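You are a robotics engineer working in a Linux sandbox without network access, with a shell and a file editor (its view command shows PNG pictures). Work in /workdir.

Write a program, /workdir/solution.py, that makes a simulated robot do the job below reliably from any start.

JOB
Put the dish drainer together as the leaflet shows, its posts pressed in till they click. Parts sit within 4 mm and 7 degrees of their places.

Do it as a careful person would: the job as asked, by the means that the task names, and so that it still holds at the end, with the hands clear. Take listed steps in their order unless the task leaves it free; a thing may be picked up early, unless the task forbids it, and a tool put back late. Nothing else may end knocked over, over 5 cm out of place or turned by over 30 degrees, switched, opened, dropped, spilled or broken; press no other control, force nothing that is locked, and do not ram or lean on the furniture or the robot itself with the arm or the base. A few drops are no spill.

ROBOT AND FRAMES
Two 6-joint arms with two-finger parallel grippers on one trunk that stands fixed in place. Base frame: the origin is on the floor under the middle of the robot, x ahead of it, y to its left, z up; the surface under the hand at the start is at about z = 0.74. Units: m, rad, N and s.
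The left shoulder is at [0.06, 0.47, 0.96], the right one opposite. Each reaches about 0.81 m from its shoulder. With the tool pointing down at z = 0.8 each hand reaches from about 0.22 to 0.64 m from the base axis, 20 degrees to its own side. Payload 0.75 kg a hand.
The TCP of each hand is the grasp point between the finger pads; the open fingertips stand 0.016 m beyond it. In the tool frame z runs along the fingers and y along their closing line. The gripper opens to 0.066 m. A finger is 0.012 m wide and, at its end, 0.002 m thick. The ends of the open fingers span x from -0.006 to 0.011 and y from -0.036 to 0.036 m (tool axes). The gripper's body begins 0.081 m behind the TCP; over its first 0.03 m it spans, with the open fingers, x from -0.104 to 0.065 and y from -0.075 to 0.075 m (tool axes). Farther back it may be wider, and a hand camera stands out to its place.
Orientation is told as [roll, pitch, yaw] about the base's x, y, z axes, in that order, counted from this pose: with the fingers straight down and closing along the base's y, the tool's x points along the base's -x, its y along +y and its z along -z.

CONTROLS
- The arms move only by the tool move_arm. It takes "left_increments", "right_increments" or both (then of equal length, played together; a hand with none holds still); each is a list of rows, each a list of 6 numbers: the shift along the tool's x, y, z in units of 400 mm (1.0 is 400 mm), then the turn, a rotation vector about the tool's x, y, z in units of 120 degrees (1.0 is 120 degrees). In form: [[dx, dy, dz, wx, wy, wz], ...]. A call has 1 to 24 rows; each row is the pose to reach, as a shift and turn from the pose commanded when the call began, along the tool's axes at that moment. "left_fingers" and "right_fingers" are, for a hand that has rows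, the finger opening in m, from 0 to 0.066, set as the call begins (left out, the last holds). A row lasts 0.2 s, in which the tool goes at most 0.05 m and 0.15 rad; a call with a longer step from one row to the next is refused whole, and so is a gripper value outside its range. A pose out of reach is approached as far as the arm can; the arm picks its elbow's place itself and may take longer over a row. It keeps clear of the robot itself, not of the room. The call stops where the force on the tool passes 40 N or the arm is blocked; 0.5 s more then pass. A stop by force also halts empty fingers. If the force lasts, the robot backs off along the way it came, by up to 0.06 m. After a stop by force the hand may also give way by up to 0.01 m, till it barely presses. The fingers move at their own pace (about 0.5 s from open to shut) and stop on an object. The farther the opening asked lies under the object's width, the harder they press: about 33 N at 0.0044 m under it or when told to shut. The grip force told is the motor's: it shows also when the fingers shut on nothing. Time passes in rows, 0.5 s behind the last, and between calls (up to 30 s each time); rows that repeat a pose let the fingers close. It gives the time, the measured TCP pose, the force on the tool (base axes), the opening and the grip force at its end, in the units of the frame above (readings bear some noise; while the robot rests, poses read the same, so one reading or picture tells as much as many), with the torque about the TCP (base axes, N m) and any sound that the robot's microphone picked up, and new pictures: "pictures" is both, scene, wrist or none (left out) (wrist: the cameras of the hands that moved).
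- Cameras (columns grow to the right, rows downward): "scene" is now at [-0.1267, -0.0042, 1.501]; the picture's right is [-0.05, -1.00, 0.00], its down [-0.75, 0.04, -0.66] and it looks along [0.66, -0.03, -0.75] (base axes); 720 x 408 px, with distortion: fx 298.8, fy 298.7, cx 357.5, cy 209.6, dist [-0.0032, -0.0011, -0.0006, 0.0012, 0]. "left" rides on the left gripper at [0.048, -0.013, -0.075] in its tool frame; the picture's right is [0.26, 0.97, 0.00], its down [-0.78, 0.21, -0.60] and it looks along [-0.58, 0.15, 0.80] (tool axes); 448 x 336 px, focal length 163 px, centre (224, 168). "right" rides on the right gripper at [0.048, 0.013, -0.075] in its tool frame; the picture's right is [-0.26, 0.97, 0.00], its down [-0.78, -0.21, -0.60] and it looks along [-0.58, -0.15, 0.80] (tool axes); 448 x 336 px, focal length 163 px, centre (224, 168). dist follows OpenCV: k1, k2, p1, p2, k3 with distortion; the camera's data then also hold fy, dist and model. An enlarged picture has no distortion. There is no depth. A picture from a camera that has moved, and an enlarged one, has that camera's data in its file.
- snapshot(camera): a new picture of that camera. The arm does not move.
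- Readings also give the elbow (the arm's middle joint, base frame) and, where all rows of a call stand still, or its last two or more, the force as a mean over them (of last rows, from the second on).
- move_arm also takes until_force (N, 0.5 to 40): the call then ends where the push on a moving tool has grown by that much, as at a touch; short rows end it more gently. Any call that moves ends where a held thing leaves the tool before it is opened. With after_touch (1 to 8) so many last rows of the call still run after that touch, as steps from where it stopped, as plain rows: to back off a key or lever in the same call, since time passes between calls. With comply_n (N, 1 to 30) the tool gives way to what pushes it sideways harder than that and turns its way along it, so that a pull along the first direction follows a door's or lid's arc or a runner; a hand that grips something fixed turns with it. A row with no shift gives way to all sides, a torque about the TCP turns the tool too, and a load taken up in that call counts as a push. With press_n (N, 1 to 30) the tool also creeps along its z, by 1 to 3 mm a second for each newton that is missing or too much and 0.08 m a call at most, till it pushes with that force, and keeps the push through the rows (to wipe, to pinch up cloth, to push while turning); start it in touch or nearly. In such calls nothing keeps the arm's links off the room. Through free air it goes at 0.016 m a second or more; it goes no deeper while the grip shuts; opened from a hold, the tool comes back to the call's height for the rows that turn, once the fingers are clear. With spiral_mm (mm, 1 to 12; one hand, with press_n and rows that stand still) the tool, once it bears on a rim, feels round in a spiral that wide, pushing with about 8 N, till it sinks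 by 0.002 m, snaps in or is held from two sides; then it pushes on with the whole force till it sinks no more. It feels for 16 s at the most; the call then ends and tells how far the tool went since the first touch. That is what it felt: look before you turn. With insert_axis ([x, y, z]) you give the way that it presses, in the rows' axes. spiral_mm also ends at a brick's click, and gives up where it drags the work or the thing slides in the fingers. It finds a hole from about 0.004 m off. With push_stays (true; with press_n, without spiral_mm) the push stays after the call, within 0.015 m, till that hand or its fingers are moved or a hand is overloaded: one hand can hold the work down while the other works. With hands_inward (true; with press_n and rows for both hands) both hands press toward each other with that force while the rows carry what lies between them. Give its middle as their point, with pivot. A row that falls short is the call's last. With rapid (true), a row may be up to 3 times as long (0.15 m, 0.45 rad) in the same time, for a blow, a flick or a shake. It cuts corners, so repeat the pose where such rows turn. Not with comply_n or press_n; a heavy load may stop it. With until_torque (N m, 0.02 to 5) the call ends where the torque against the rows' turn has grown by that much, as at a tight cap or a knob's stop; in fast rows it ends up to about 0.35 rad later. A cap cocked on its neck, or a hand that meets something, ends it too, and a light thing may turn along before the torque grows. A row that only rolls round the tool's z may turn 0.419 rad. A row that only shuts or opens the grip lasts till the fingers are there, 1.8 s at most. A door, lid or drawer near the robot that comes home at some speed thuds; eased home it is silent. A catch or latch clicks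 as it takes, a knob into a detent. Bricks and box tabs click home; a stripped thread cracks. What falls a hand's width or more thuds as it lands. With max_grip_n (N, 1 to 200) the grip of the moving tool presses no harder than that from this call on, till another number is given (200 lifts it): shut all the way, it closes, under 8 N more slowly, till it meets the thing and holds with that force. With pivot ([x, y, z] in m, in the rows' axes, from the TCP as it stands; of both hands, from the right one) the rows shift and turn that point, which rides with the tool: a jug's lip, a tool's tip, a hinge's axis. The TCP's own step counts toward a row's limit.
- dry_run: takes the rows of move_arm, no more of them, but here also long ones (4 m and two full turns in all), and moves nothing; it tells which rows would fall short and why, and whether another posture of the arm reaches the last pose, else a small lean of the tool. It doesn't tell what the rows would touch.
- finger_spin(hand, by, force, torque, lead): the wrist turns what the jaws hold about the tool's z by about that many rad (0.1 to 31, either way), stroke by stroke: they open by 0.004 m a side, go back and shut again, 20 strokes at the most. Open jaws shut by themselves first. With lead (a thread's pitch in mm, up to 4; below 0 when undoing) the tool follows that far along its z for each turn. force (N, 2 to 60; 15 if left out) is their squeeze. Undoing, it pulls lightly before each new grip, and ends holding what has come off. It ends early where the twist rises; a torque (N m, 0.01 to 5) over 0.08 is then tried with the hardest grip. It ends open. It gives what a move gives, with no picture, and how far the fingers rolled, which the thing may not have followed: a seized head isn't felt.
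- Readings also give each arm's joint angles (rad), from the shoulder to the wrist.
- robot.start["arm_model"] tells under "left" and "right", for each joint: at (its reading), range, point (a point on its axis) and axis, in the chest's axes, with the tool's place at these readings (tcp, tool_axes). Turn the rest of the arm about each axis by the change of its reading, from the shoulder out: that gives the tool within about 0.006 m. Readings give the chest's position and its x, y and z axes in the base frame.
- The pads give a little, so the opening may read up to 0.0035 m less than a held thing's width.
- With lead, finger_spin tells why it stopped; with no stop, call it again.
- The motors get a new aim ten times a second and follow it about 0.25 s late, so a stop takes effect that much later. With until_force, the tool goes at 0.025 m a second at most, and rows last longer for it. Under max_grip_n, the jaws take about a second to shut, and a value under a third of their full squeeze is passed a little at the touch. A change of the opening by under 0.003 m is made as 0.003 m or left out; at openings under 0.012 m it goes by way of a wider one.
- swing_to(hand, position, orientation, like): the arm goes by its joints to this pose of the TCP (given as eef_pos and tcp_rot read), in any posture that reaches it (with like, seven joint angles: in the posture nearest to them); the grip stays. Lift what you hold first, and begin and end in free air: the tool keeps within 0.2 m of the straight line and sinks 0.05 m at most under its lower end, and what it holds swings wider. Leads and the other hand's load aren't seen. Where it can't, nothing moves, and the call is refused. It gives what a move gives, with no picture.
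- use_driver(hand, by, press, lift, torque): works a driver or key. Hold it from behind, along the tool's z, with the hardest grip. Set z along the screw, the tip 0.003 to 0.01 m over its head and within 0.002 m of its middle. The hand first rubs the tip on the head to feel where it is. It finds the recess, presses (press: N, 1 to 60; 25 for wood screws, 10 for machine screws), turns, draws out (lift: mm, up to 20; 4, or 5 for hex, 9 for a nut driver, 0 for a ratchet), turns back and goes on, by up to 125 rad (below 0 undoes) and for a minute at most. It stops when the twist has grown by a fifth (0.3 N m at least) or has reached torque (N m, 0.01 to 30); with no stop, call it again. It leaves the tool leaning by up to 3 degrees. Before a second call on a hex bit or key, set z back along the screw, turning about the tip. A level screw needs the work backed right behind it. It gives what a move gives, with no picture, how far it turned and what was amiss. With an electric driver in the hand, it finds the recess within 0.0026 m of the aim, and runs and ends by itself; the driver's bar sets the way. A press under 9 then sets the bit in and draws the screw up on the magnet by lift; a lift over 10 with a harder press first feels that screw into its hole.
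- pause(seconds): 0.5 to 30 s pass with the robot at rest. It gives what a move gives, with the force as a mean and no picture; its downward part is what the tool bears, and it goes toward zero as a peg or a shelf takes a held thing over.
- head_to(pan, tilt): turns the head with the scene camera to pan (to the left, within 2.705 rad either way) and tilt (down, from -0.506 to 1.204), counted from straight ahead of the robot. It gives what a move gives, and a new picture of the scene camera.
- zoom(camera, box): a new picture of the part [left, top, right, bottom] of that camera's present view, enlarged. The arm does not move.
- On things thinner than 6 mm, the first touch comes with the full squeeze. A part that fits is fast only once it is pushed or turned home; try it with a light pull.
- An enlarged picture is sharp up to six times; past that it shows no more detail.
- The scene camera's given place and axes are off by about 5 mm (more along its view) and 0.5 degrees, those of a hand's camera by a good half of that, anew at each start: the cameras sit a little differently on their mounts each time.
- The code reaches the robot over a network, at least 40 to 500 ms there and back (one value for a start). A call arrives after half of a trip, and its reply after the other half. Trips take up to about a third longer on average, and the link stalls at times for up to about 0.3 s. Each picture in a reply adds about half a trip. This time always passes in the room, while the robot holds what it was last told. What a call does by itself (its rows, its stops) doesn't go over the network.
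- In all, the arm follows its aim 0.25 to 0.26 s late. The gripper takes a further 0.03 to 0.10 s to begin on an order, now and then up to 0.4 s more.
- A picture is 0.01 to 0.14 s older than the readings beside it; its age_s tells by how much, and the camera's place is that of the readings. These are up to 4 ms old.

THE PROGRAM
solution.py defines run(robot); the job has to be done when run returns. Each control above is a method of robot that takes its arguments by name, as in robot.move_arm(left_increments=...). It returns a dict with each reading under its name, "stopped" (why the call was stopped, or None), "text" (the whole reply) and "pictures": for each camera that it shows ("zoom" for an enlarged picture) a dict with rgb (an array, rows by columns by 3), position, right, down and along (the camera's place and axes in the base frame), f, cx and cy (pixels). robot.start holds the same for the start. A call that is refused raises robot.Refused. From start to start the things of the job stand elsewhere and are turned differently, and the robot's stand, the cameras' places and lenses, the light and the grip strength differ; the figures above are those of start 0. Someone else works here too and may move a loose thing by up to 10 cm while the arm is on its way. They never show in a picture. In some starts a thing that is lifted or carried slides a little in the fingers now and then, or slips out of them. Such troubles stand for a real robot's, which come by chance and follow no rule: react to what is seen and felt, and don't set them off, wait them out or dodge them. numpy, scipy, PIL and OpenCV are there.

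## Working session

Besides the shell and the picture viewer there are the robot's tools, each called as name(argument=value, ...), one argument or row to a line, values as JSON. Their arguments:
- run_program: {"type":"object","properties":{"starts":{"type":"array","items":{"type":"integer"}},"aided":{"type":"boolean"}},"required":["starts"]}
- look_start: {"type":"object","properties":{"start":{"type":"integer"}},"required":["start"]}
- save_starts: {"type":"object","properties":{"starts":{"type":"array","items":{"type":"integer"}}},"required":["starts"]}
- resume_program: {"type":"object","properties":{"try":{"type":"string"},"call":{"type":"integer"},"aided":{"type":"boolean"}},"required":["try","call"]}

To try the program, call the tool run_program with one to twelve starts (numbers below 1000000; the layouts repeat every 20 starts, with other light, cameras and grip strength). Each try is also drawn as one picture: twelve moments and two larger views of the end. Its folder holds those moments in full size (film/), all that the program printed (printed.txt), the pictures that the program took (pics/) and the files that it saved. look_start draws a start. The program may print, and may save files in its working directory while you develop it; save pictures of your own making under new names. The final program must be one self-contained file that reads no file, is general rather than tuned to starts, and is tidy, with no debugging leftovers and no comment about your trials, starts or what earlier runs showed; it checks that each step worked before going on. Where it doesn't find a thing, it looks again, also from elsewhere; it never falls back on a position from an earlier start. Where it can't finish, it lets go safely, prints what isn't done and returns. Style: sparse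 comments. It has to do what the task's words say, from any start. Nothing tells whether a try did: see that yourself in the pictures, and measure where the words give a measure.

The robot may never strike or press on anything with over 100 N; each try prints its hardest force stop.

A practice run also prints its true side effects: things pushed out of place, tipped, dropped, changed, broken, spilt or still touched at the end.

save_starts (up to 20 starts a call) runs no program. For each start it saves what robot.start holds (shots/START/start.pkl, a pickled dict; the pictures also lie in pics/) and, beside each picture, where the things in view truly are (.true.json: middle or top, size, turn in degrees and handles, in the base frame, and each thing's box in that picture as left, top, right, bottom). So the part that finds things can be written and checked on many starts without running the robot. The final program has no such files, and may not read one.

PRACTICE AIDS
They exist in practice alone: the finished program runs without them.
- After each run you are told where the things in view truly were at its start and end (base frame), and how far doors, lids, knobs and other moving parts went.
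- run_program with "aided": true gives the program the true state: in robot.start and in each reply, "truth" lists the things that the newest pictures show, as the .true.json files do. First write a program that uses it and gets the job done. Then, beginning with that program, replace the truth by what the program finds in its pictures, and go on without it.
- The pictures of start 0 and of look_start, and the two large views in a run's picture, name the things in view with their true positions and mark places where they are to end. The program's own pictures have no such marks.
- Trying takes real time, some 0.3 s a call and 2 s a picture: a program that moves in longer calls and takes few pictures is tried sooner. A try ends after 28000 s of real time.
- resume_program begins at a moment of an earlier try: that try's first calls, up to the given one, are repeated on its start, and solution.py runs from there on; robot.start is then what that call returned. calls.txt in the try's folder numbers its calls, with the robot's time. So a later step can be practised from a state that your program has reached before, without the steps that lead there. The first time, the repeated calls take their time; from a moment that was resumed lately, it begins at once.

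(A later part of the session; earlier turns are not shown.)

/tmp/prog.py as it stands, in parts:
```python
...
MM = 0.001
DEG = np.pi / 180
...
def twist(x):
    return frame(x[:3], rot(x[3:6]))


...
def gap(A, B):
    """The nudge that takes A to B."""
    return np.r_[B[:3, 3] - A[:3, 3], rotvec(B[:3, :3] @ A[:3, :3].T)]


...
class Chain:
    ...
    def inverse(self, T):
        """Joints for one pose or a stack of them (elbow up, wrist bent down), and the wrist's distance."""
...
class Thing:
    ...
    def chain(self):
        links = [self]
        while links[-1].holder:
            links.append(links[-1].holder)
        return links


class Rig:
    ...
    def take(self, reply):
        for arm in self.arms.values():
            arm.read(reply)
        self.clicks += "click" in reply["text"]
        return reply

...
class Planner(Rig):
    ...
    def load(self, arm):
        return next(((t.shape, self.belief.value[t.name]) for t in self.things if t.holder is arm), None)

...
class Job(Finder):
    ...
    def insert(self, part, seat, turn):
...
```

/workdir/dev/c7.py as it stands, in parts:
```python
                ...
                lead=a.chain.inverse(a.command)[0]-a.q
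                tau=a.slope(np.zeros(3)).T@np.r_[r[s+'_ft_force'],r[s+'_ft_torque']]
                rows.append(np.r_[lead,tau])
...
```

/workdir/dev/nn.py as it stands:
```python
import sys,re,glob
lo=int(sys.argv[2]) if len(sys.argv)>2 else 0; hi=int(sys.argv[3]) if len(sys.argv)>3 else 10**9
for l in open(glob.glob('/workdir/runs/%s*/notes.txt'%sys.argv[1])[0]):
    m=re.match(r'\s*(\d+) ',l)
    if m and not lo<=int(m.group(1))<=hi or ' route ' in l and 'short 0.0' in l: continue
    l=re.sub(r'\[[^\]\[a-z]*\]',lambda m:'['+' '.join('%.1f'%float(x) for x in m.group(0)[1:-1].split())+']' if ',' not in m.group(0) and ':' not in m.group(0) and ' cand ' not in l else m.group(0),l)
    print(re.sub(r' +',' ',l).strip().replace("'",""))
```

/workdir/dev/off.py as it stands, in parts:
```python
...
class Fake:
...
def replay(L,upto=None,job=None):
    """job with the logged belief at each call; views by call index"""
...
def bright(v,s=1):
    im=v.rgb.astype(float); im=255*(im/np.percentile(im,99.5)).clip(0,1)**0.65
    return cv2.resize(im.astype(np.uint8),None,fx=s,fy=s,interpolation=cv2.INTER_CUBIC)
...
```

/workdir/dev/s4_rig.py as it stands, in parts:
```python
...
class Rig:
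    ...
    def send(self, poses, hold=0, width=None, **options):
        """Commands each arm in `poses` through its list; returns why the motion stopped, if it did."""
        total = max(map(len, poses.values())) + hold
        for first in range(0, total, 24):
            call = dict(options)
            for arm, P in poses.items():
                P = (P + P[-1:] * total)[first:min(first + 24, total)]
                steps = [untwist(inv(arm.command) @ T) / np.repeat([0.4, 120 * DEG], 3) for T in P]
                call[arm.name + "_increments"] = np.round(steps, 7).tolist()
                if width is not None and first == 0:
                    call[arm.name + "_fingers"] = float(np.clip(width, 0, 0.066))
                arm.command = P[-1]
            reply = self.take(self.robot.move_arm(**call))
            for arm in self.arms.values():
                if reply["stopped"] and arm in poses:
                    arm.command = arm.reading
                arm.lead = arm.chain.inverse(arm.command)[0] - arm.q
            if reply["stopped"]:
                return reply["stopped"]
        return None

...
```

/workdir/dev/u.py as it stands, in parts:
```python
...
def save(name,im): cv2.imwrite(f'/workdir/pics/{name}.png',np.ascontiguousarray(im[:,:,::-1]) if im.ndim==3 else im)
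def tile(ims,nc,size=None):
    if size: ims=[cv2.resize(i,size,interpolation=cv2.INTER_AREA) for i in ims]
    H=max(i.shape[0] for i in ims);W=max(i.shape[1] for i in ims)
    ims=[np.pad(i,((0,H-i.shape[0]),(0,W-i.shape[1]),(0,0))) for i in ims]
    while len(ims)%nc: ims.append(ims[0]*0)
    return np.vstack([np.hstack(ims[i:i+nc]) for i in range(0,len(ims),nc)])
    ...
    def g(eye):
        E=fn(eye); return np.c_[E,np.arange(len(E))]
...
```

```bash
cd /workdir; python dev/nn.py 020 175 230 | cut -c1-200; ls runs/020*; cat dev/off.py dev/v3.py; sed -n 180,200p runs/020*/calls.txt | cut -c1-200
```

```text
179 see hoop 3 [left, scene] 0 s0.69 n108 x1.4
179 PLACED hoop 3 0 [2.5 -0.4 2.1]
179 FETCH hoop 4 left [0.16 inf] lean 10 [0.0 44.1 79.9]
182 see hoop board [scene] 0 s0.74 n338 x1.8
182 see hoop 4 [left, scene] 0 s0.66 n217 x0.9
189 grip 4.6 [-0.8 0.2 -0.1] [-0.2 0.1 0.0]
199 see base [left, scene, right] 0 s0.27 n827 x1.0
199 see base [left, scene, right] 1 s0.27 n824 x0.4
199 ERROR lution.py", line 1839, in run | File "solution.py", line 1819, in main | File "solution.py", line 1788, in assemble | File "solution.py", line 1767, in deliver | File "solution.py", line 169
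199 cpu 34 calls 200
calls.txt
film
film.png
log.pkl
notes.txt
pics
printed.txt
solution.py
state_127.pkl
state_179.pkl
state_32.pkl
state_81.pkl
# offline helpers: exec the program parts into one namespace
import pickle,glob,sys,numpy as np,cv2,time
from u import load,pics,save,tile,draw,indexed
src=''.join(open('/workdir/dev/'+f).read() for f in ('s1_core.py','s2_models.py','s3_belief.py','s4_rig.py','s5_plan.py','s6_find.py','s7_job.py','d_log.py'))
open('/tmp/prog.py','w').write(src); exec(compile(src,'/tmp/prog.py','exec'),globals())
np.set_printoptions(precision=2,suppress=True,linewidth=200)
class Fake:
    def __init__(s,start): s.start=start
def replay(L,upto=None,job=None):
    """job with the logged belief at each call; views by call index"""
    g=job or Job(Fake(L[0][2])); out={}; by={t.name:t for t in g.things}; by.update(g.arms)
    for i,(n,k,r,v) in enumerate(L):
        if upto is not None and i>upto: break
        if 'left_eef_pos' in r: g.take(r)
        if v:
            g.belief.value.update(v[0])
            for name,(h,kn) in v[1].items(): by[name].holder=by.get(h); by[name].known=kn
        if 'scene' in r.get('pictures',{}): g.scene=View(r['pictures']['scene'])
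        for c,p in r.get('pictures',{}).items():
            out[i if i else c]=g.view(k['camera'] if c=='zoom' else c,p)
    return g,out
def overlay(g,view,things,s=2):
    view.pose=g.eye(view.camera); S=[]
    for t in things:
        T=inv(view.pose)@g.where(t); S.append(Sight(view,t.shape.visible,lambda x,T=T:T,g.blockers(view,[t])))
    return draw(S,np.zeros(1),s)
def bright(v,s=1):
    im=v.rgb.astype(float); im=255*(im/np.percentile(im,99.5)).clip(0,1)**0.65
    return cv2.resize(im.astype(np.uint8),None,fx=s,fy=s,interpolation=cv2.INTER_CUBIC)
def gba(fits,keys,iters=4,reach=2,prior=2.):
    for it in range(iters):
        H=np.eye(len(keys))/prior**2; g=np.zeros(len(keys)); back=[]
        for f in fits:
            f.refine((reach,reach))
            As=[];Bs=[];ds=[];ws=[]
            for s in f.seen():
                A=(s.jacobian(f.x,f.sigma)*s.normal[:,:,None]).sum(1)
                T=s.place(f.x); eye=inv(T)[:3,3]; idx=s.E[:,11].astype(int)
                B=np.zeros((len(A),len(keys)))
                for j,k in enumerate(keys):
                    G[k]+=1e-3; E=s.raw(eye); G[k]-=1e-3
                    B[:,j]=((s.view.pixels(apply(T,E[idx,:3]))-s.uv)*s.normal).sum(1)/1e-3
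                d,c=s.offsets(reach); As.append(A);Bs.append(B);ds.append(d);ws.append(c/(1+(d/(.4*reach))**2)**2)
            if not As: continue
            A,B,d,w=np.vstack(As),np.vstack(Bs),np.concatenate(ds),np.concatenate(ws)
            Haa=np.linalg.inv(A.T@(A*w[:,None])+np.eye(A.shape[1])); Hab=A.T@(B*w[:,None])
            back.append((f,Haa@Hab))
            H+=B.T@(B*w[:,None])-Hab.T@Haa@Hab; g+=B.T@(w*d)-Hab.T@Haa@(A.T@(w*d)-f.x/np.where(f.sigma>0,f.sigma,1))
        dz=np.linalg.solve(H,g)
        for f,M in back: f.x=f.x-(M@dz)*f.sigma
        for k,z in zip(keys,dz): G[k]+=z
    sd=np.sqrt(np.diag(np.linalg.inv(H)))
    print(' '.join('%s=%.2f(%.2f)'%(k,G[k],s) for k,s in zip(keys,sd)),'support',np.array([f.support for f in fits]))
def multi(views,shape,T0,sig,others=(),vs=(0.7,0.25)):
    def vis(eye):
        E=indexed(shape.edges)(eye)
        return E if isinstance(shape,Hoop) else E[~hidden(eye,E[:,:3],shape.solids)]
    S=[]
    for k,v in enumerate(views):
        s=Sight(v,vis,lambda x,k=k,v=v:inv(nudged(v.pose,x[6+6*k:12+6*k]))@nudged(T0,x[:6]),placed(inv(v.pose),list(v.solids)+list(others)))
        s.raw=shape.edges; S.append(s)
    f=Fit(S,np.r_[sig,np.concatenate([spread_of(*vs) if v.camera!='scene' else spread_of(.5,.05) for v in views])])
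    f.T=lambda: nudged(T0,f.x[:6])
    return f
def tp(t): return flat(*t['centre'][:2],t['foot_top_z'][0],t['yaw']*DEG)
# v3.py run things idx... : raw | overlay, cropped round the last thing
from off import *
L=load(sys.argv[1]); names=sys.argv[2].split(','); ims=[]
for a in sys.argv[3:]:
    i=int(a); g,V=replay(L,i)
    j=next((k for k in range(i+1,len(L)) if L[k][0]!='zoom'),len(L)-1); g.belief.value.update(L[j][3][0])
    by={t.name:t for t in g.things}; by.update(g.arms)
    for name,(h,kn) in L[j][3][1].items(): by[name].holder=by.get(h); by[name].known=kn
    ts=[by[n] for n in names]; v=V[i]; v.pose=g.eye(v.camera)
    uv=v.project(apply(g.where(ts[-1]),ts[-1].shape.hull)); lo=np.clip(uv.min(0)-35,0,None).astype(int); hi=np.minimum(uv.max(0)+35,(v.w,v.h)).astype(int)
    s=3; cut=lambda im: im[lo[1]*s:hi[1]*s,lo[0]*s:hi[0]*s]
    k=min(1,480/((hi-lo).max()*s)) if len(sys.argv)>5 else min(1,700/((hi-lo).max()*s))
    ims+=[cv2.resize(cut(x),None,fx=k,fy=k,interpolation=cv2.INTER_AREA) for x in (bright(v,s),overlay(g,v,ts,s))]
save('v',tile(ims,4 if len(ims)>4 else 2))
180 295.1 s move_arm
181 295.3 s zoom
182 295.4 s zoom
183 297.3 s move_arm
184 298.7 s move_arm
185 300.1 s move_arm
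186 301.4 s move_arm
187 302.6 s move_arm
188 303.8 s move_arm
189 305.8 s move_arm
190 306.9 s move_arm
191 308.3 s move_arm
192 309.7 s move_arm
193 311.2 s move_arm
194 312.4 s move_arm
195 318.0 s move_arm
196 322.3 s move_arm
197 322.4 s zoom
198 322.6 s zoom
199 322.8 s zoom
```

View /workdir/start0/pics/000_scene.png

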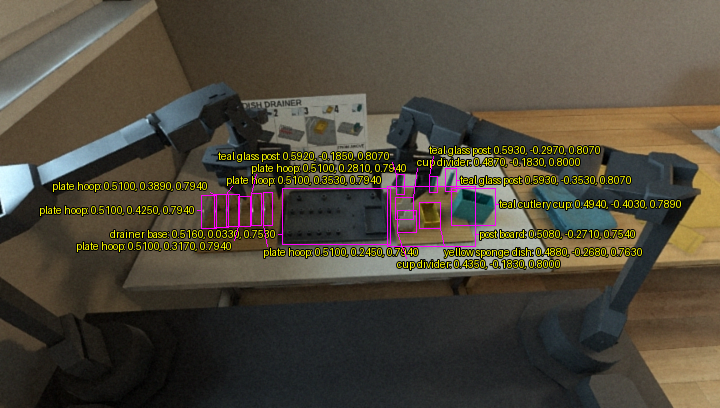

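```bash
cd /workdir/dev; cat > d1.py <<'E'
from off import *
L=load(sys.argv[1]); side=sys.argv[2]
for a in sys.argv[3:]:
    lo,hi=map(int,a.split('-')); g,_=replay(L,lo-1); arm=g.arms[side]; T0=None
    for i in range(lo,hi+1):
        n,k,r,v=L[i]
        if n!='move_arm': continue
        g.take(r); T=arm.pose
        if T0 is None: T0=T; q0=arm.q
        d=gap(T0,T)
        print(i,'w%.1f'%(arm.width/MM),'d',(d[:3]/MM).round(1),(d[3:]/DEG).round(1),'F',arm.force.round(1),'tq',np.array(r[side+'_ft_torque']),'dq',((arm.q-q0)*1e3).round(0),r['stopped'] or '')
    print()
E
python ../dev/nn.py 020 | grep -n "grip \|FETCH"; 
```

```text
46:32 FETCH hoop 1 left [0.06 inf] lean 10 [0.0 44.1 79.9]
49:42 grip 4.6 [0.8 0.3 -1.1] [-0.0 -0.1 0.3]
75:81 FETCH hoop 2 left [0.74 inf] lean 30 [0.0 39.9 81.5]
78:91 grip 4.6 [0.2 -0.2 -0.6] [-0.3 0.1 0.1]
101:127 FETCH hoop 3 left [0.94 inf] lean 30 [0.0 39.9 81.5]
104:139 grip 4.6 [-0.2 1.3 -1.2] [-0.2 0.2 0.4]
131:179 FETCH hoop 4 left [0.16 inf] lean 10 [0.0 44.1 79.9]
134:189 grip 4.6 [-0.8 0.2 -0.1] [-0.2 0.1 0.0]
```

```bash
cd /workdir/dev; python d1.py 020 left 40-48 89-97 137-145 187-195; python - <<'E'
import sys; sys.path.insert(0,'/workdir/dev')
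from off import *
L=load('020'); print(L[192][2]['text'])
E
```

```text
40 w21.6 d [0. 0. 0.] [0. 0. 0.] F [ 0.6 -0.7  1.1] tq [0.04 0.09 0.01] dq [0. 0. 0. 0. 0. 0.] 
41 w21.6 d [-1.3  0.3 -7.4] [-0.1  0.2 -0.4] F [ 0.7 -0.2  0.9] tq [0.07 0.08 0.02] dq [  0.  11.  10.   2. -18.  -9.] 
42 w4.6 d [-1.3 -0.1 -7.8] [-0.2  0.1 -0.4] F [ 1.4 -0.9  9.2] tq [0.03 0.12 0.02] dq [  0.  10.  12.   4. -22. -10.] 
43 w4.6 d [-1.3 -0.1 -7.8] [-0.2  0.2 -0.4] F [-0.8  0.4  1.8] tq [-0.07 -0.15  0.03] dq [ -0.  12.  10.   5. -20. -11.] 
44 w4.6 d [-2.8  1.5  1.9] [-0.1  0.3 -0.4] F [-0.4  0.1 -4.7] tq [-0.1  -0.12  0.  ] dq [ -1. -10.  11.   2.   3. -10.] 
45 w4.6 d [-2.2  0.7 13.1] [-0.1  0.4 -0.6] F [-1.   0.3 -4. ] tq [-0.06 -0.07  0.03] dq [ -0. -25.  -6.   3.  36. -10.] 
46 w4.6 d [-1.  -0.1 25.1] [-0.2  0.3 -0.3] F [ 0.  -0.6 -3.9] tq [-0.08 -0.15 -0.02] dq [ -1. -41. -24.   3.  68.  -3.] 
47 w4.6 d [ -22.3 -158.7   50. ] [  -5.4   -2.9 -119.2] F [-3.9  4.3 -0.5] tq [0.08 0.13 0.  ] dq [  349.   104.  -375.  -157.   103. -1679.] 
48 w4.6 d [ -57.5 -234.8   29.2] [   0.5    1.5 -173.2] F [ 0.1 -0.3  0.6] tq [0.12 0.1  0.03] dq [  508.   212.  -491.  -229.    25. -2439.] 

89 w21.6 d [0. 0. 0.] [0. 0. 0.] F [ 4.2 -2.3 -0.4] tq [0.03 0.14 0.02] dq [0. 0. 0. 0. 0. 0.] 
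90 w21.6 d [-5.1  1.  -7.7] [ 0.1  0.1 -0. ] F [ 5.  -2.6 -0.8] tq [ 0.07  0.11 -0.05] dq [  3.  -1.  32.   0. -28.  -1.] 
91 w4.6 d [-5.4  0.5 -7.6] [-0.1  0.1  0.1] F [ 5.4 -2.  -0.1] tq [ 0.11  0.12 -0.04] dq [  3.  -3.  34.   4. -31.  -1.] 
92 w4.6 d [-5.4  0.5 -7.5] [-0.2  0.1  0.1] F [ 3.6 -1.4 -0.8] tq [ 0.08  0.01 -0.02] dq [  2.  -3.  35.   4. -31.  -3.] 
93 w4.6 d [-7.   0.7 -0.7] [-0.1  0.5 -0.1] F [ 0.3 -0.6 -2.8] tq [-0.03 -0.13 -0.02] dq [  3. -14.  33.   5. -11.  -3.] 
94 w4.6 d [-6.8 -0.1 11.9] [ 0.1  0.4 -0.1] F [-0.1 -0.7 -3.1] tq [-0.05 -0.06  0.02] dq [  6. -33.  21.   3.  19.   6.] 
95 w4.6 d [-6.4  0.6 23.6] [-0.1  0.4 -0.1] F [ 0.1 -0.1 -3.5] tq [-0.03 -0.13  0.03] dq [  3. -53.  13.   5.  44.   5.] 
96 w4.6 d [-5.2  0.7 30.9] [-0.4 -0.4 -0.1] F [ 0.6  0.2 -3.8] tq [ 0.   -0.14 -0.01] dq [  2. -70.  13.   4.  48.   6.] 
97 w4.6 d [ -6.  -88.1  73.6] [ 31.8 -35.5  81.6] F [ 3.7 -4.1 -0.7] tq [0.08 0.1  0.02] dq [ 314. -168.  -33. -300. -103. 1900.] 

137 w21.9 d [0. 0. 0.] [0. 0. 0.] F [ 5.1 -2.2 -1.6] tq [ 0.05  0.08 -0.03] dq [0. 0. 0. 0. 0. 0.] 
138 w21.9 d [-4.1 -1.  -6.2] [ 0.  -0.1 -0.2] F [ 5.7 -2.  -1.6] tq [ 0.07  0.09 -0.02] dq [  6.  -1.  25.  -0. -26.  -1.] 
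139 w4.6 d [-4.4 -1.3 -6. ] [ 0.  -0.1 -0.1] F [ 3.  -0.7 -0.3] tq [ 0.03 -0.08 -0.07] dq [  6.  -2.  26.   2. -26.   2.] 
140 w4.6 d [-4.4 -1.3 -5.9] [ 0.  -0.1 -0.1] F [2.9 0.5 0.5] tq [ 0.04  0.   -0.03] dq [  6.  -2.  26.   2. -26.   2.] 
141 w4.6 d [-4.4 -1.2  2.2] [-0.2 -0.4  0. ] F [ 3.8 -0.3 -3.1] tq [-0.07 -0.18 -0.01] dq [  5. -20.  27.   3. -15.   3.] 
142 w4.6 d [-6.6 -0.5 13.8] [-0.1 -0.1 -0.2] F [ 1.5 -0.9 -2.6] tq [-0.07 -0.16  0.  ] dq [  6. -43.  27.   2.  13.   3.] 
143 w4.6 d [-6.1 -0.6 25.3] [-0.1  0.  -0.2] F [-0.2  0.  -3.1] tq [-0.04 -0.16 -0.01] dq [  6. -58.  13.   2.  45.   7.] 
144 w4.6 d [-5.8 -0.8 30.8] [0.3 0.3 0.2] F [-0.2  0.4 -4. ] tq [-0.01 -0.15  0.02] dq [  6. -61.   1.   3.  65.  17.] 
145 w4.6 d [ -8.5 -90.   76.1] [ 32.9 -35.7  78.5] F [ 4.5 -3.1 -0.5] tq [0.07 0.06 0.04] dq [ 330. -195.    2. -282. -101. 1874.] 

187 w21.6 d [0. 0. 0.] [0. 0. 0.] F [ 0.6 -0.4  1.8] tq [0.02 0.11 0.03] dq [0. 0. 0. 0. 0. 0.] 
188 w21.6 d [-1.5 -0.3 -9.2] [ 0.  -0.   0.1] F [0.8 0.6 1.3] tq [0.01 0.13 0.03] dq [  2.  14.  13.   0. -27.   2.] 
189 w4.6 d [-1.7 -0.4 -9.8] [ 0.  -0.1  0.2] F [ 2.1 -0.4  8. ] tq [0.05 0.15 0.  ] dq [  2.  14.  16.   0. -31.   5.] 
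190 w4.6 d [-1.8 -0.7 -9.8] [ 0.1 -0.1  0.2] F [1.7 0.4 7. ] tq [0.02 0.08 0.03] dq [  4.  14.  15.  -2. -31.   7.] 
191 w4.6 d [-4.1 -1.  -0.7] [-0.1  0.   0.2] F [ 1.5  0.3 -3.3] tq [-0.04 -0.18  0.  ] dq [ 4. -8. 18.  4. -9.  6.] 
192 w4.6 d [-7.1  0.1  4.9] [0.1 1.  0.1] F [ 0.1  0.  -8.6] tq [-0.05 -0.16 -0.01] dq [  3. -17.  12.   4.  22.   2.] 
193 w4.6 d [-4.3 -0.6 18.1] [0.  0.5 0. ] F [ 0.4  0.3 -7.5] tq [-0.05 -0.15  0.  ] dq [  3. -38.  -5.   2.  52.   3.] 
194 w4.6 d [-2.  -0.8 26.9] [0.4 0.  0.4] F [-0.4  1.2 -7.6] tq [-0.08 -0.19 -0.03] dq [  6. -51. -20.  -5.  73.  17.] 
195 w4.6 d [ -32.3 -160.6   64.7] [  -5.1   -2.1 -111. ] F [-3.3  1.9 -4.3] tq [0.07 0.12 0.04] dq [  424.   -53.  -166.  -120.    58. -1468.] 

clock: 309.7
left_eef_pos: [0.4229, 0.3524, 0.8426]
left_tcp_rot: [0.064, 0.218, -0.101]
left_ft_force: [0.1, 0.0, -8.6]
left_ft_torque: [-0.05, -0.16, -0.01]
left_grip_width: 0.0046
left_grasp_force: 23.9
left_joint angles: [0.321, 0.433, 0.0, 1.742, -0.016, 1.196, 0.22]
left_elbow: [0.231, 0.4131, 1.207]
right_eef_pos: [0.3991, -0.2959, 0.9833]
right_tcp_rot: [0.998, 0.04, -0.084]
right_ft_force: [-0.4, 0.0, 0.0]
right_ft_torque: [0.05, -0.01, 0.01]
right_grip_width: 0.0659
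right_grasp_force: 0.1
right_joint angles: [0.019, 0.063, 0.0, 2.087, 1.108, 1.213, -0.424]
right_elbow: [0.1381, -0.4678, 1.2559]
left joints allow a turn about the tool's z of: [3.142, -2.793]
chest position: [-0.0, 0.0, 0.9602]
chest axes: [[1.0, 0.0, -0.0001], [0.0, 1.0, -0.0001], [0.0001, 0.0001, 1.0]]
head pan, tilt: [0.0, 0.948]
```

```bash
cd /workdir/dev; cat u.py | head -40; ls ../runs/020*/film; python - <<'E'
import sys; sys.path.insert(0,'/workdir/dev')
from off import *
L=load('020'); g,V=replay(L)
save('v',tile([bright(V[i],2) if V[i].w<500 else bright(V[i],1) for i in (197,198,199)],2))
E
```

```text
import pickle,numpy as np,cv2,sys
from x_lib import *
np.set_printoptions(precision=4,suppress=True,linewidth=200)
def load(run): 
    import glob
    return pickle.load(open(glob.glob(f'/workdir/runs/{run}*/log.pkl')[0],'rb'))
def pics(L): return [(i,n,c,p) for i,(n,k,r,_) in enumerate(L) for c,p in r.get('pictures',{}).items()]
def bp(p,uv,z):
    uv=np.atleast_2d(uv).astype(float)
    d=p['along']+np.outer((uv[:,0]-p['cx'])/p['f'],p['right'])+np.outer((uv[:,1]-p['cy'])/p['f'],p['down'])
    return p['position']+d*((z-p['position'][2])/d[:,2])[:,None]
def save(name,im): cv2.imwrite(f'/workdir/pics/{name}.png',np.ascontiguousarray(im[:,:,::-1]) if im.ndim==3 else im)
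def tile(ims,nc,size=None):
    if size: ims=[cv2.resize(i,size,interpolation=cv2.INTER_AREA) for i in ims]
    H=max(i.shape[0] for i in ims);W=max(i.shape[1] for i in ims)
    ims=[np.pad(i,((0,H-i.shape[0]),(0,W-i.shape[1]),(0,0))) for i in ims]
    while len(ims)%nc: ims.append(ims[0]*0)
    return np.vstack([np.hstack(ims[i:i+nc]) for i in range(0,len(ims),nc)])
from s1_core import *
def draw(sights,x=None,s=2,gain=None,crop=None):
    sights=sights if isinstance(sights,list) else [sights]
    v=sights[0].view
    im=v.rgb.astype(float); 
    im=255*(im/np.percentile(im,99.5)).clip(0,1)**0.65
    im=cv2.resize(im.astype(np.uint8),None,fx=s,fy=s,interpolation=cv2.INTER_CUBIC)
    for q in sights:
        if x is not None: 
            if not q.prepare(x): continue
        d,c=q.offsets(1.5)
        for uv,dd,cc in zip(q.uv,d,c):
            col=(0,255,0) if cc>0.4 and abs(dd)<1.2 else (255,0,0)
            cv2.circle(im,(int(round(((uv[0]+.5)*s-.5)*4)),int(round(((uv[1]+.5)*s-.5)*4))),4,col,-1,cv2.LINE_AA,2)
    return im
def fingers(w):
    return [solid(np.vstack([corners((-.008,s*(w/2-.002),.019),(.013,s*(w/2+.005),.018)),corners((-.016,s*(w/2-.002),-.06),(.024,s*(w/2+.045),-.059))])) for s in(1,-1)]
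def indexed(fn):
    def g(eye):
        E=fn(eye); return np.c_[E,np.arange(len(E))]
    return g
def geom_ba(fits,efn,G,keys,iters=4,reach=2,prior=.002):
00_0s.png
01_20s.png
02_48s.png
03_68s.png
04_85s.png
05_110s.png
06_130s.png
07_162s.png
08_192s.png
09_229s.png
10_283s.png
11_323s.png
```

View /workdir/pics/v.png

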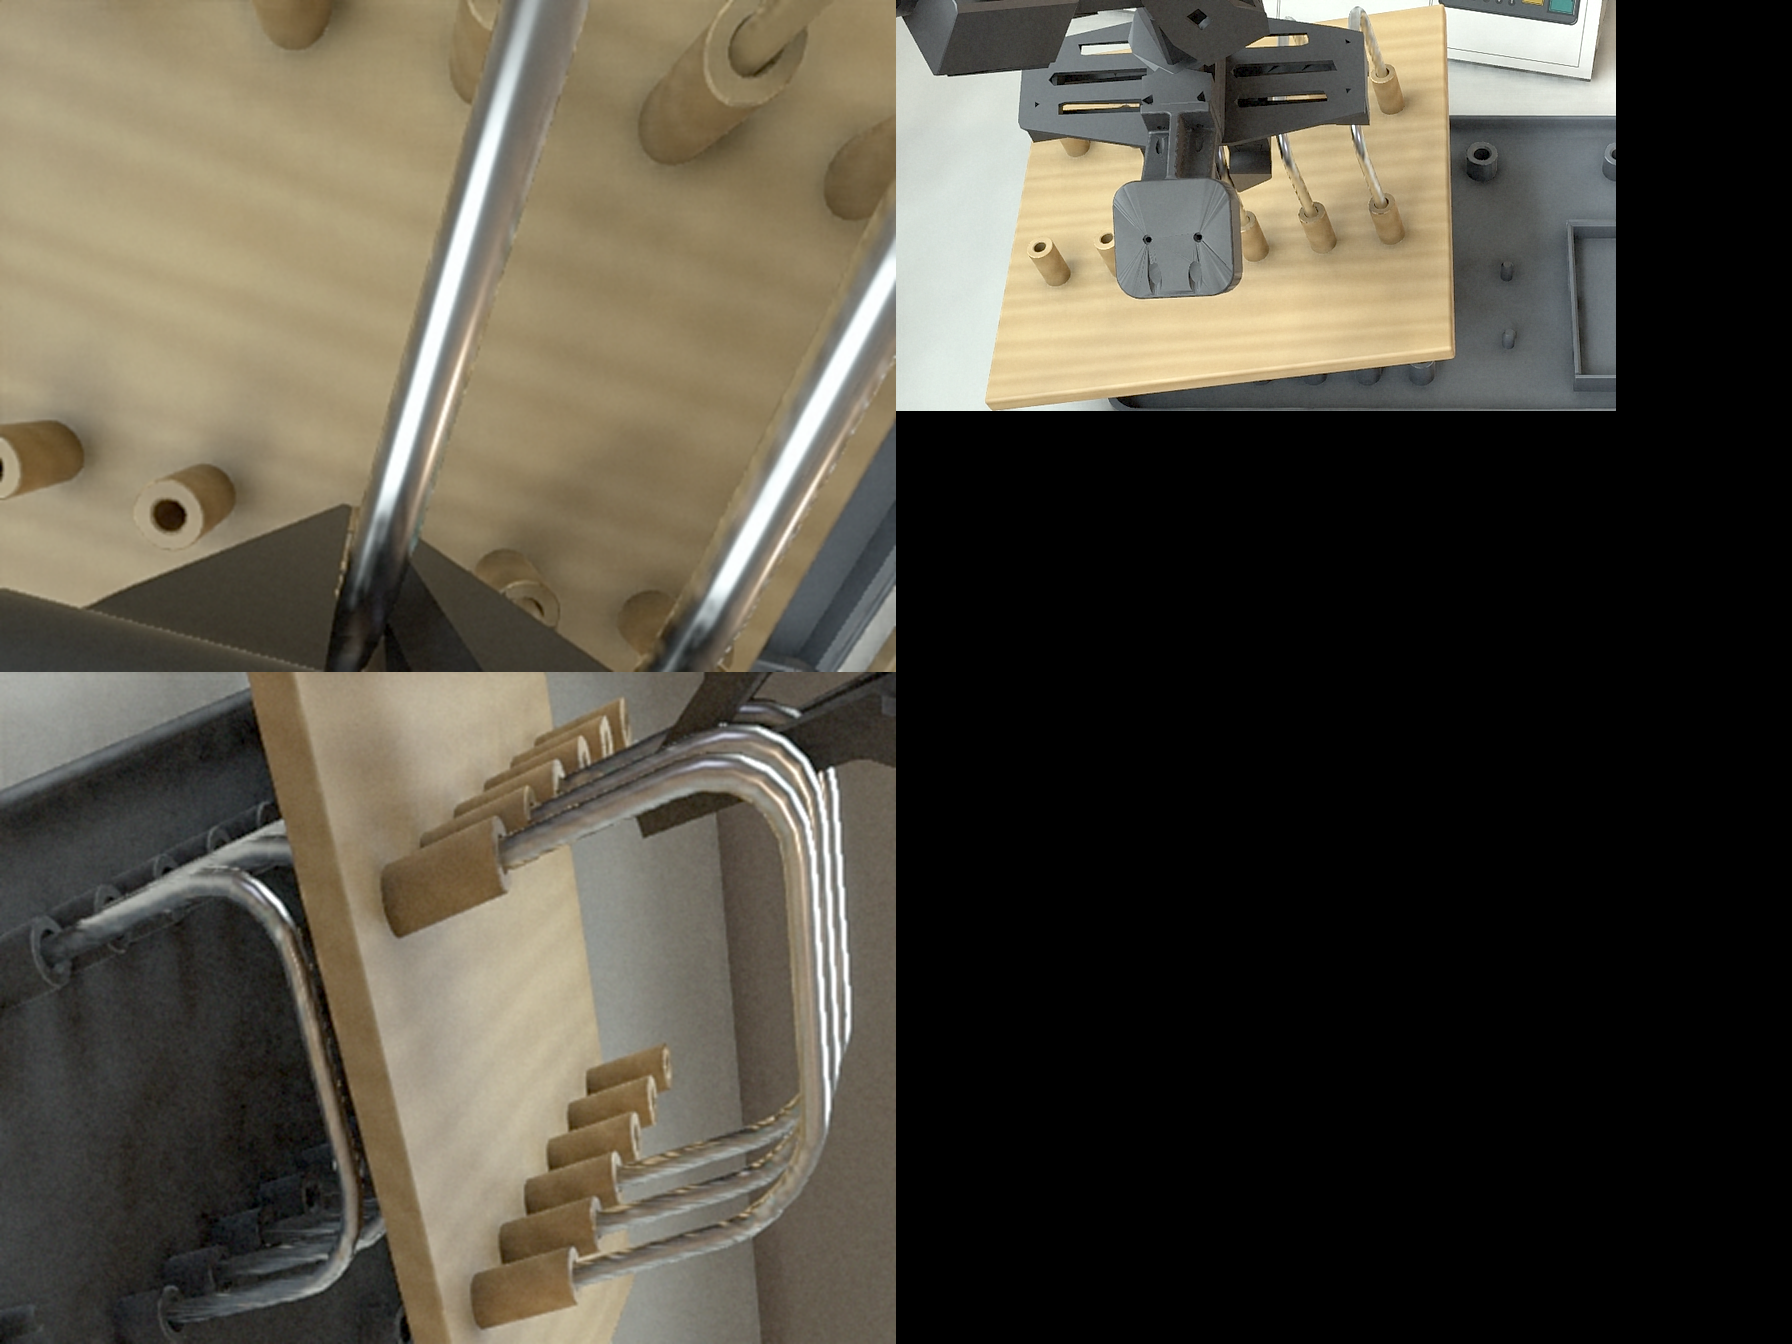

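```bash
cd /workdir/dev; cat > d2.py <<'E'
from off import *
rows=[]
for run in sys.argv[1:]:
    L=load(run); g=Job(Fake(L[0][2]))
    for i,(n,k,r,v) in enumerate(L):
        if 'left_eef_pos' not in r: continue
        q0={s:a.q for s,a in g.arms.items()}; g.take(r)
        if n!='move_arm': continue
        for s,a in g.arms.items():
            if s+'_increments' in k:
                a.command=a.command@twist(np.array(k[s+'_increments'][-1])*np.repeat([.4,120*DEG],3))
                if r['stopped']: a.command=a.reading; continue
                lead=a.chain.inverse(a.command)[0]-a.q; dq=a.q-q0[s]
                if np.abs(dq).max()<0.12: rows.append(np.r_[s=='left',dq,lead,a.q,a.force,a.width,int(run),i])
R=np.array(rows); np.save('/tmp/lead.npy',R); print(len(R))
for j in range(6):
    for sg in (-1,1):
        m=(sg*R[:,1+j]>0.003)&(np.abs(R[:,21])<5)
        if m.sum(): print(j,sg,m.sum(),np.percentile(R[m,7+j]*1e3,[0,10,25,50,75,90,100]).round(1))
    m=np.abs(R[:,1+j])<0.001; print(j,0,m.sum(),np.percentile(R[m,7+j]*1e3,[0,10,25,50,75,90,100]).round(1))
E
ls ../runs; python d2.py 020
```

```text
002_start1
003_start3
004_start3
005_start14
005_start2
006_start10
007_start14
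008_start14
009_start14
010_start14
011_start14
012_start3
013_start3
014_start14
015_start14
016_start14
017_start14
018_start14
019_start14
020_start14
120
0 1 23 [-4.7 -2.6 -1.3  1.2  3.8  5.5  6. ]
0 0 74 [-3.6 -1.6 -1.1 -0.6  0.5  1.5  5.2]
1 -1 25 [-37.5 -35.7 -34.  -30.2 -26.7 -24.3 -24.1]
1 1 39 [-0.7  5.   7.1  8.6 10.5 11.2 14.7]
1 0 25 [-26.2 -24.    6.    8.   10.4  12.   15.3]
2 -1 13 [-11.   -9.3  -7.   -2.9  -0.5   0.9   5.4]
2 1 42 [-4.1 -0.2  2.4  4.6  9.  10.7 16.7]
2 0 25 [-8.5 -5.9 -0.4  1.4  5.6  8.2  8.9]
3 -1 30 [-11.7  -9.   -4.8   3.5   6.4   8.9  12.1]
3 1 18 [-8.5 -1.7  1.5  5.4 10.7 12.3 17.5]
3 0 35 [-12.9  -5.7  -4.9  -2.6   5.1   8.5  12.1]
4 -1 50 [-16.   -8.8  -6.4  -3.5  -1.5   2.2   5.7]
4 1 28 [-7.1 -5.5 -1.8  1.6  5.8  8.5 12.2]
4 0 17 [-11.3  -8.8  -7.2  -6.1  -2.6  -0.9   2.3]
5 -1 13 [-12.   -6.5  -4.3  -1.3  -0.4   0.7   3.4]
5 1 45 [-11.   -7.6  -3.9  -0.3   3.    5.2  11.2]
5 0 30 [-5.3 -3.3 -0.1  1.9  5.4  8.5 13.1]
```

```bash
cd /workdir/dev; python - <<'E'
import numpy as np
np.set_printoptions(precision=1,suppress=True,linewidth=200)
R=np.load('/tmp/lead.npy')
for r in R:
    i=int(r[-1])
    if 36<=i<=46 or 85<=i<=96 or 131<=i<=144 or 183<=i<=194: print(i,'dq',r[1:7]*1e3,'lead',r[7:13]*1e3,'F',r[19:22])
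print(R[5,13:19])
E
```

```text
36 dq [ 3.3  3.6 -4.8 -4.6  3.5  6.4] lead [ 1.8  8.7 -7.  -4.8  3.1  4.1] F [-4.   2.4  0.2]
37 dq [  4.3  14.8  11.9  -3.3 -24.7   6.2] lead [ 6.  14.4  1.  -8.4 -2.2  9.1] F [0.8 0.4 2. ]
38 dq [ 11.4  20.7  10.6  -7.  -19.4  14.8] lead [ 1.5  8.6  8.5 -5.5 -7.   1.8] F [ 0.4 -0.3  1.8]
39 dq [  1.    7.7  20.9  -0.5 -30.4   0.7] lead [ 0.5  9.4  5.9 -4.  -2.8 -1.1] F [ 0.9 -0.4  2.2]
40 dq [  1.1   5.   20.5   0.4 -25.5   0.4] lead [-1.  14.4  1.7 -2.6 -1.7 -5.3] F [ 0.6 -0.7  1.1]
41 dq [  0.2  11.    9.7   2.2 -17.8  -9.1] lead [-2.2 14.7  1.6 -2.9 -3.3 -0.9] F [ 0.7 -0.2  0.9]
42 dq [-0.1 -0.6  2.2  2.  -4.7 -0.7] lead [-2.1 15.3 -0.6 -5.   1.4 -0.2] F [ 1.4 -0.9  9.2]
43 dq [-0.4  1.1 -1.7  0.8  2.4 -0.8] lead [-1.6  6.9  1.1 -5.8 -1.   0.5] F [-0.8  0.4  1.8]
44 dq [ -0.4 -21.4   0.7  -2.7  22.9   1. ] lead [ -1.  -24.1  -8.1  -3.7   5.4   1.8] F [-0.4  0.1 -4.7]
45 dq [  0.2 -14.9 -16.6   0.5  33.3  -0.3] lead [ -0.6 -26.7  -7.3  -3.2   2.9   5. ] F [-1.   0.3 -4. ]
46 dq [ -0.2 -15.7 -18.1   0.1  31.9   6.6] lead [  0.2 -29.9  -2.9  -3.1  -0.3   3. ] F [ 0.  -0.6 -3.9]
85 dq [-0.2  8.3 -2.7  0.   5.   0.4] lead [-1.7  7.8  4.7 -2.6 -6.7  1.2] F [-2.6  1.2  0.7]
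86 dq [  3.   -2.8  53.4  -5.8 -52.4   0.6] lead [  2.2 -27.    8.7  -4.7  -6.    4.7] F [ 5.8 -3.3 -0.8]
87 dq [  3.5  -6.5  50.5  -0.  -44.6   0. ] lead [  5.  -24.2  -1.7  -7.9   2.6   7.1] F [ 5.5 -1.9 -1.3]
88 dq [  7.5  -2.4  26.7  -4.5 -27.2   7.3] lead [  2.7 -23.2   2.6  -6.2   0.7   0.1] F [ 4.5 -1.3 -1.3]
89 dq [  3.5  -0.4  24.6  -1.3 -24.9  -3.8] lead [  1.2 -22.7   7.7  -3.6  -1.8  -1.3] F [ 4.2 -2.3 -0.4]
90 dq [  2.8  -1.2  32.1   0.  -28.4  -0.9] lead [ -0.2 -20.9   3.5  -0.6   0.7  -3.6] F [ 5.  -2.6 -0.8]
91 dq [-0.3 -1.3  2.3  3.7 -2.2 -0.3] lead [  0.  -19.6   1.2  -4.3   2.9  -3.3] F [ 5.4 -1.9 -0.1]
92 dq [-0.4 -0.5  0.4  0.7 -0.3 -2. ] lead [  0.4 -19.1   0.7  -5.    2.3  -1. ] F [ 3.6 -1.4 -0.8]
93 dq [  0.9 -11.1  -2.    0.6  20.   -0.1] lead [ -0.3 -34.   -2.9  -5.5   8.2   3. ] F [ 0.3 -0.6 -2.8]
94 dq [  2.7 -19.3 -11.6  -1.8  29.7   9. ] lead [ -3.4 -36.    0.9  -3.9   1.9  -0.3] F [-0.1 -0.7 -3.1]
95 dq [ -2.6 -19.5  -7.7   1.4  25.3  -0.8] lead [ -2.9 -37.5   0.9  -4.    0.1   3.3] F [ 0.1 -0.1 -3.5]
96 dq [ -1.3 -17.1  -0.1  -0.3   3.5   0.8] lead [ -1.8 -30.2  -4.7  -3.3   8.3   6.6] F [ 0.6  0.2 -3.8]
133 dq [-1.4  4.5  1.2  2.9 -0.7 -9.2] lead [-0.8  6.5  3.6 -6.3 -0.7  3.4] F [-1.7  0.7  0.8]
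134 dq [  3.   -4.3  56.2  -6.9 -44.5   4.8] lead [  4.8 -25.5   4.2  -9.9  -4.2   5. ] F [ 6.5 -1.3 -1. ]
135 dq [  6.9  -1.9  35.5  -6.1 -34.   -0.5] lead [  5.6 -27.    2.4  -8.9  -3.5   8.4] F [ 6.  -1.1 -1.6]
136 dq [  3.5  -1.5  27.   -1.8 -27.5   4.7] lead [  5.8 -28.7   9.2  -7.7  -9.2   5.3] F [ 5.5 -2.3 -1.4]
137 dq [  4.8  -2.8  32.2  -1.2 -33.2  -1.9] lead [  3.9 -27.7   9.1  -5.   -7.6   5.3] F [ 5.1 -2.2 -1.6]
138 dq [  5.9  -0.9  24.8  -0.  -25.8  -0.7] lead [ -0.9 -26.2   9.2  -1.9  -6.4   5. ] F [ 5.7 -2.  -1.6]
139 dq [ 0.2 -1.   1.1  1.6 -0.3  2.7] lead [ -1.1 -25.2   8.1  -3.5  -6.1   2.2] F [ 3.  -0.7 -0.3]
140 dq [ 0.  -0.2 -0.1  0.   0.2  0. ] lead [ -1.1 -24.8   8.1  -3.5  -6.3   2.2] F [2.9 0.5 0.5]
141 dq [ -0.9 -17.9   1.    1.2  11.4   0.8] lead [  0.  -28.5   1.6  -4.6   8.8   4.5] F [ 3.8 -0.3 -3.1]
142 dq [  0.5 -22.6   0.1  -0.4  27.7  -0.1] lead [  0.5 -24.1  -8.5  -4.8  12.2   8.6] F [ 1.5 -0.9 -2.6]
143 dq [  0.2 -15.2 -14.3  -0.2  31.7   3.7] lead [  1.1 -24.5 -11.   -4.8  11.8  11.2] F [-0.2  0.  -3.1]
144 dq [ -0.1  -3.7 -11.8   0.5  20.4  10.9] lead [  1.9 -27.9  -9.8  -5.2   6.9   4.8] F [-0.2  0.4 -4. ]
183 dq [ 0.1  5.   0.6  0.8  0.2 -2.3] lead [-3.6  7.8  4.3 -6.5 -2.6  4.4] F [-1.5  0.2  0.8]
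184 dq [ -0.7  19.1  19.   -8.1 -39.3  10.7] lead [  1.6  10.7   5.1 -10.8  -6.3   5. ] F [1.2 0.5 1.2]
185 dq [  1.   16.3  13.2  -1.8 -31.3  -0.1] lead [  5.2  10.9   2.4 -16.1  -2.7   9. ] F [ 1.5 -0.1  2.3]
186 dq [  5.4  12.5  10.2 -10.1 -21.8   2.4] lead [  3.8  10.4   6.6 -11.7  -6.7  10.1] F [ 0.9 -0.4  1.9]
187 dq [  1.7  10.6  12.8  -1.9 -24.9   4.9] lead [ 3.1 11.1  9.5 -8.4 -8.7  7.8] F [ 0.6 -0.4  1.8]
188 dq [  2.   14.1  12.9   0.2 -27.    2.4] lead [ 1.5  8.5 10.8 -5.6 -6.4  4.9] F [0.8 0.6 1.3]
189 dq [ 0.4 -0.4  2.8  0.  -4.4  2.5] lead [ 1.1  8.9  8.  -5.7 -2.   2.5] F [ 2.1 -0.3  8. ]
190 dq [ 1.7  0.3 -0.4 -1.8  0.6  2.4] lead [-0.5  7.7  8.3 -3.2 -2.6  0.1] F [1.7 0.4 7. ]
191 dq [  0.  -22.5   2.2   5.2  21.4  -1.6] lead [ -0.1 -25.1  -1.8  -8.5   6.9   2.7] F [ 1.5  0.3 -3.3]
192 dq [-0.8 -8.7 -5.1  0.6 31.  -3.2] lead [  1.3 -36.  -12.  -12.9   9.2   8.6] F [ 0.1  0.  -8.6]
193 dq [  0.2 -21.3 -17.6  -1.8  30.1   0.7] lead [  2.4 -35.9 -11.1 -15.2   3.4  13.1] F [ 0.4  0.3 -7.5]
194 dq [  2.2 -12.2 -14.9  -7.4  21.3  13.4] lead [  1.6 -38.4  -7.6 -10.7   1.1   4.9] F [-0.4  1.2 -7.6]
[0.6 0.5 1.6 0.  1.3 0.4]
```

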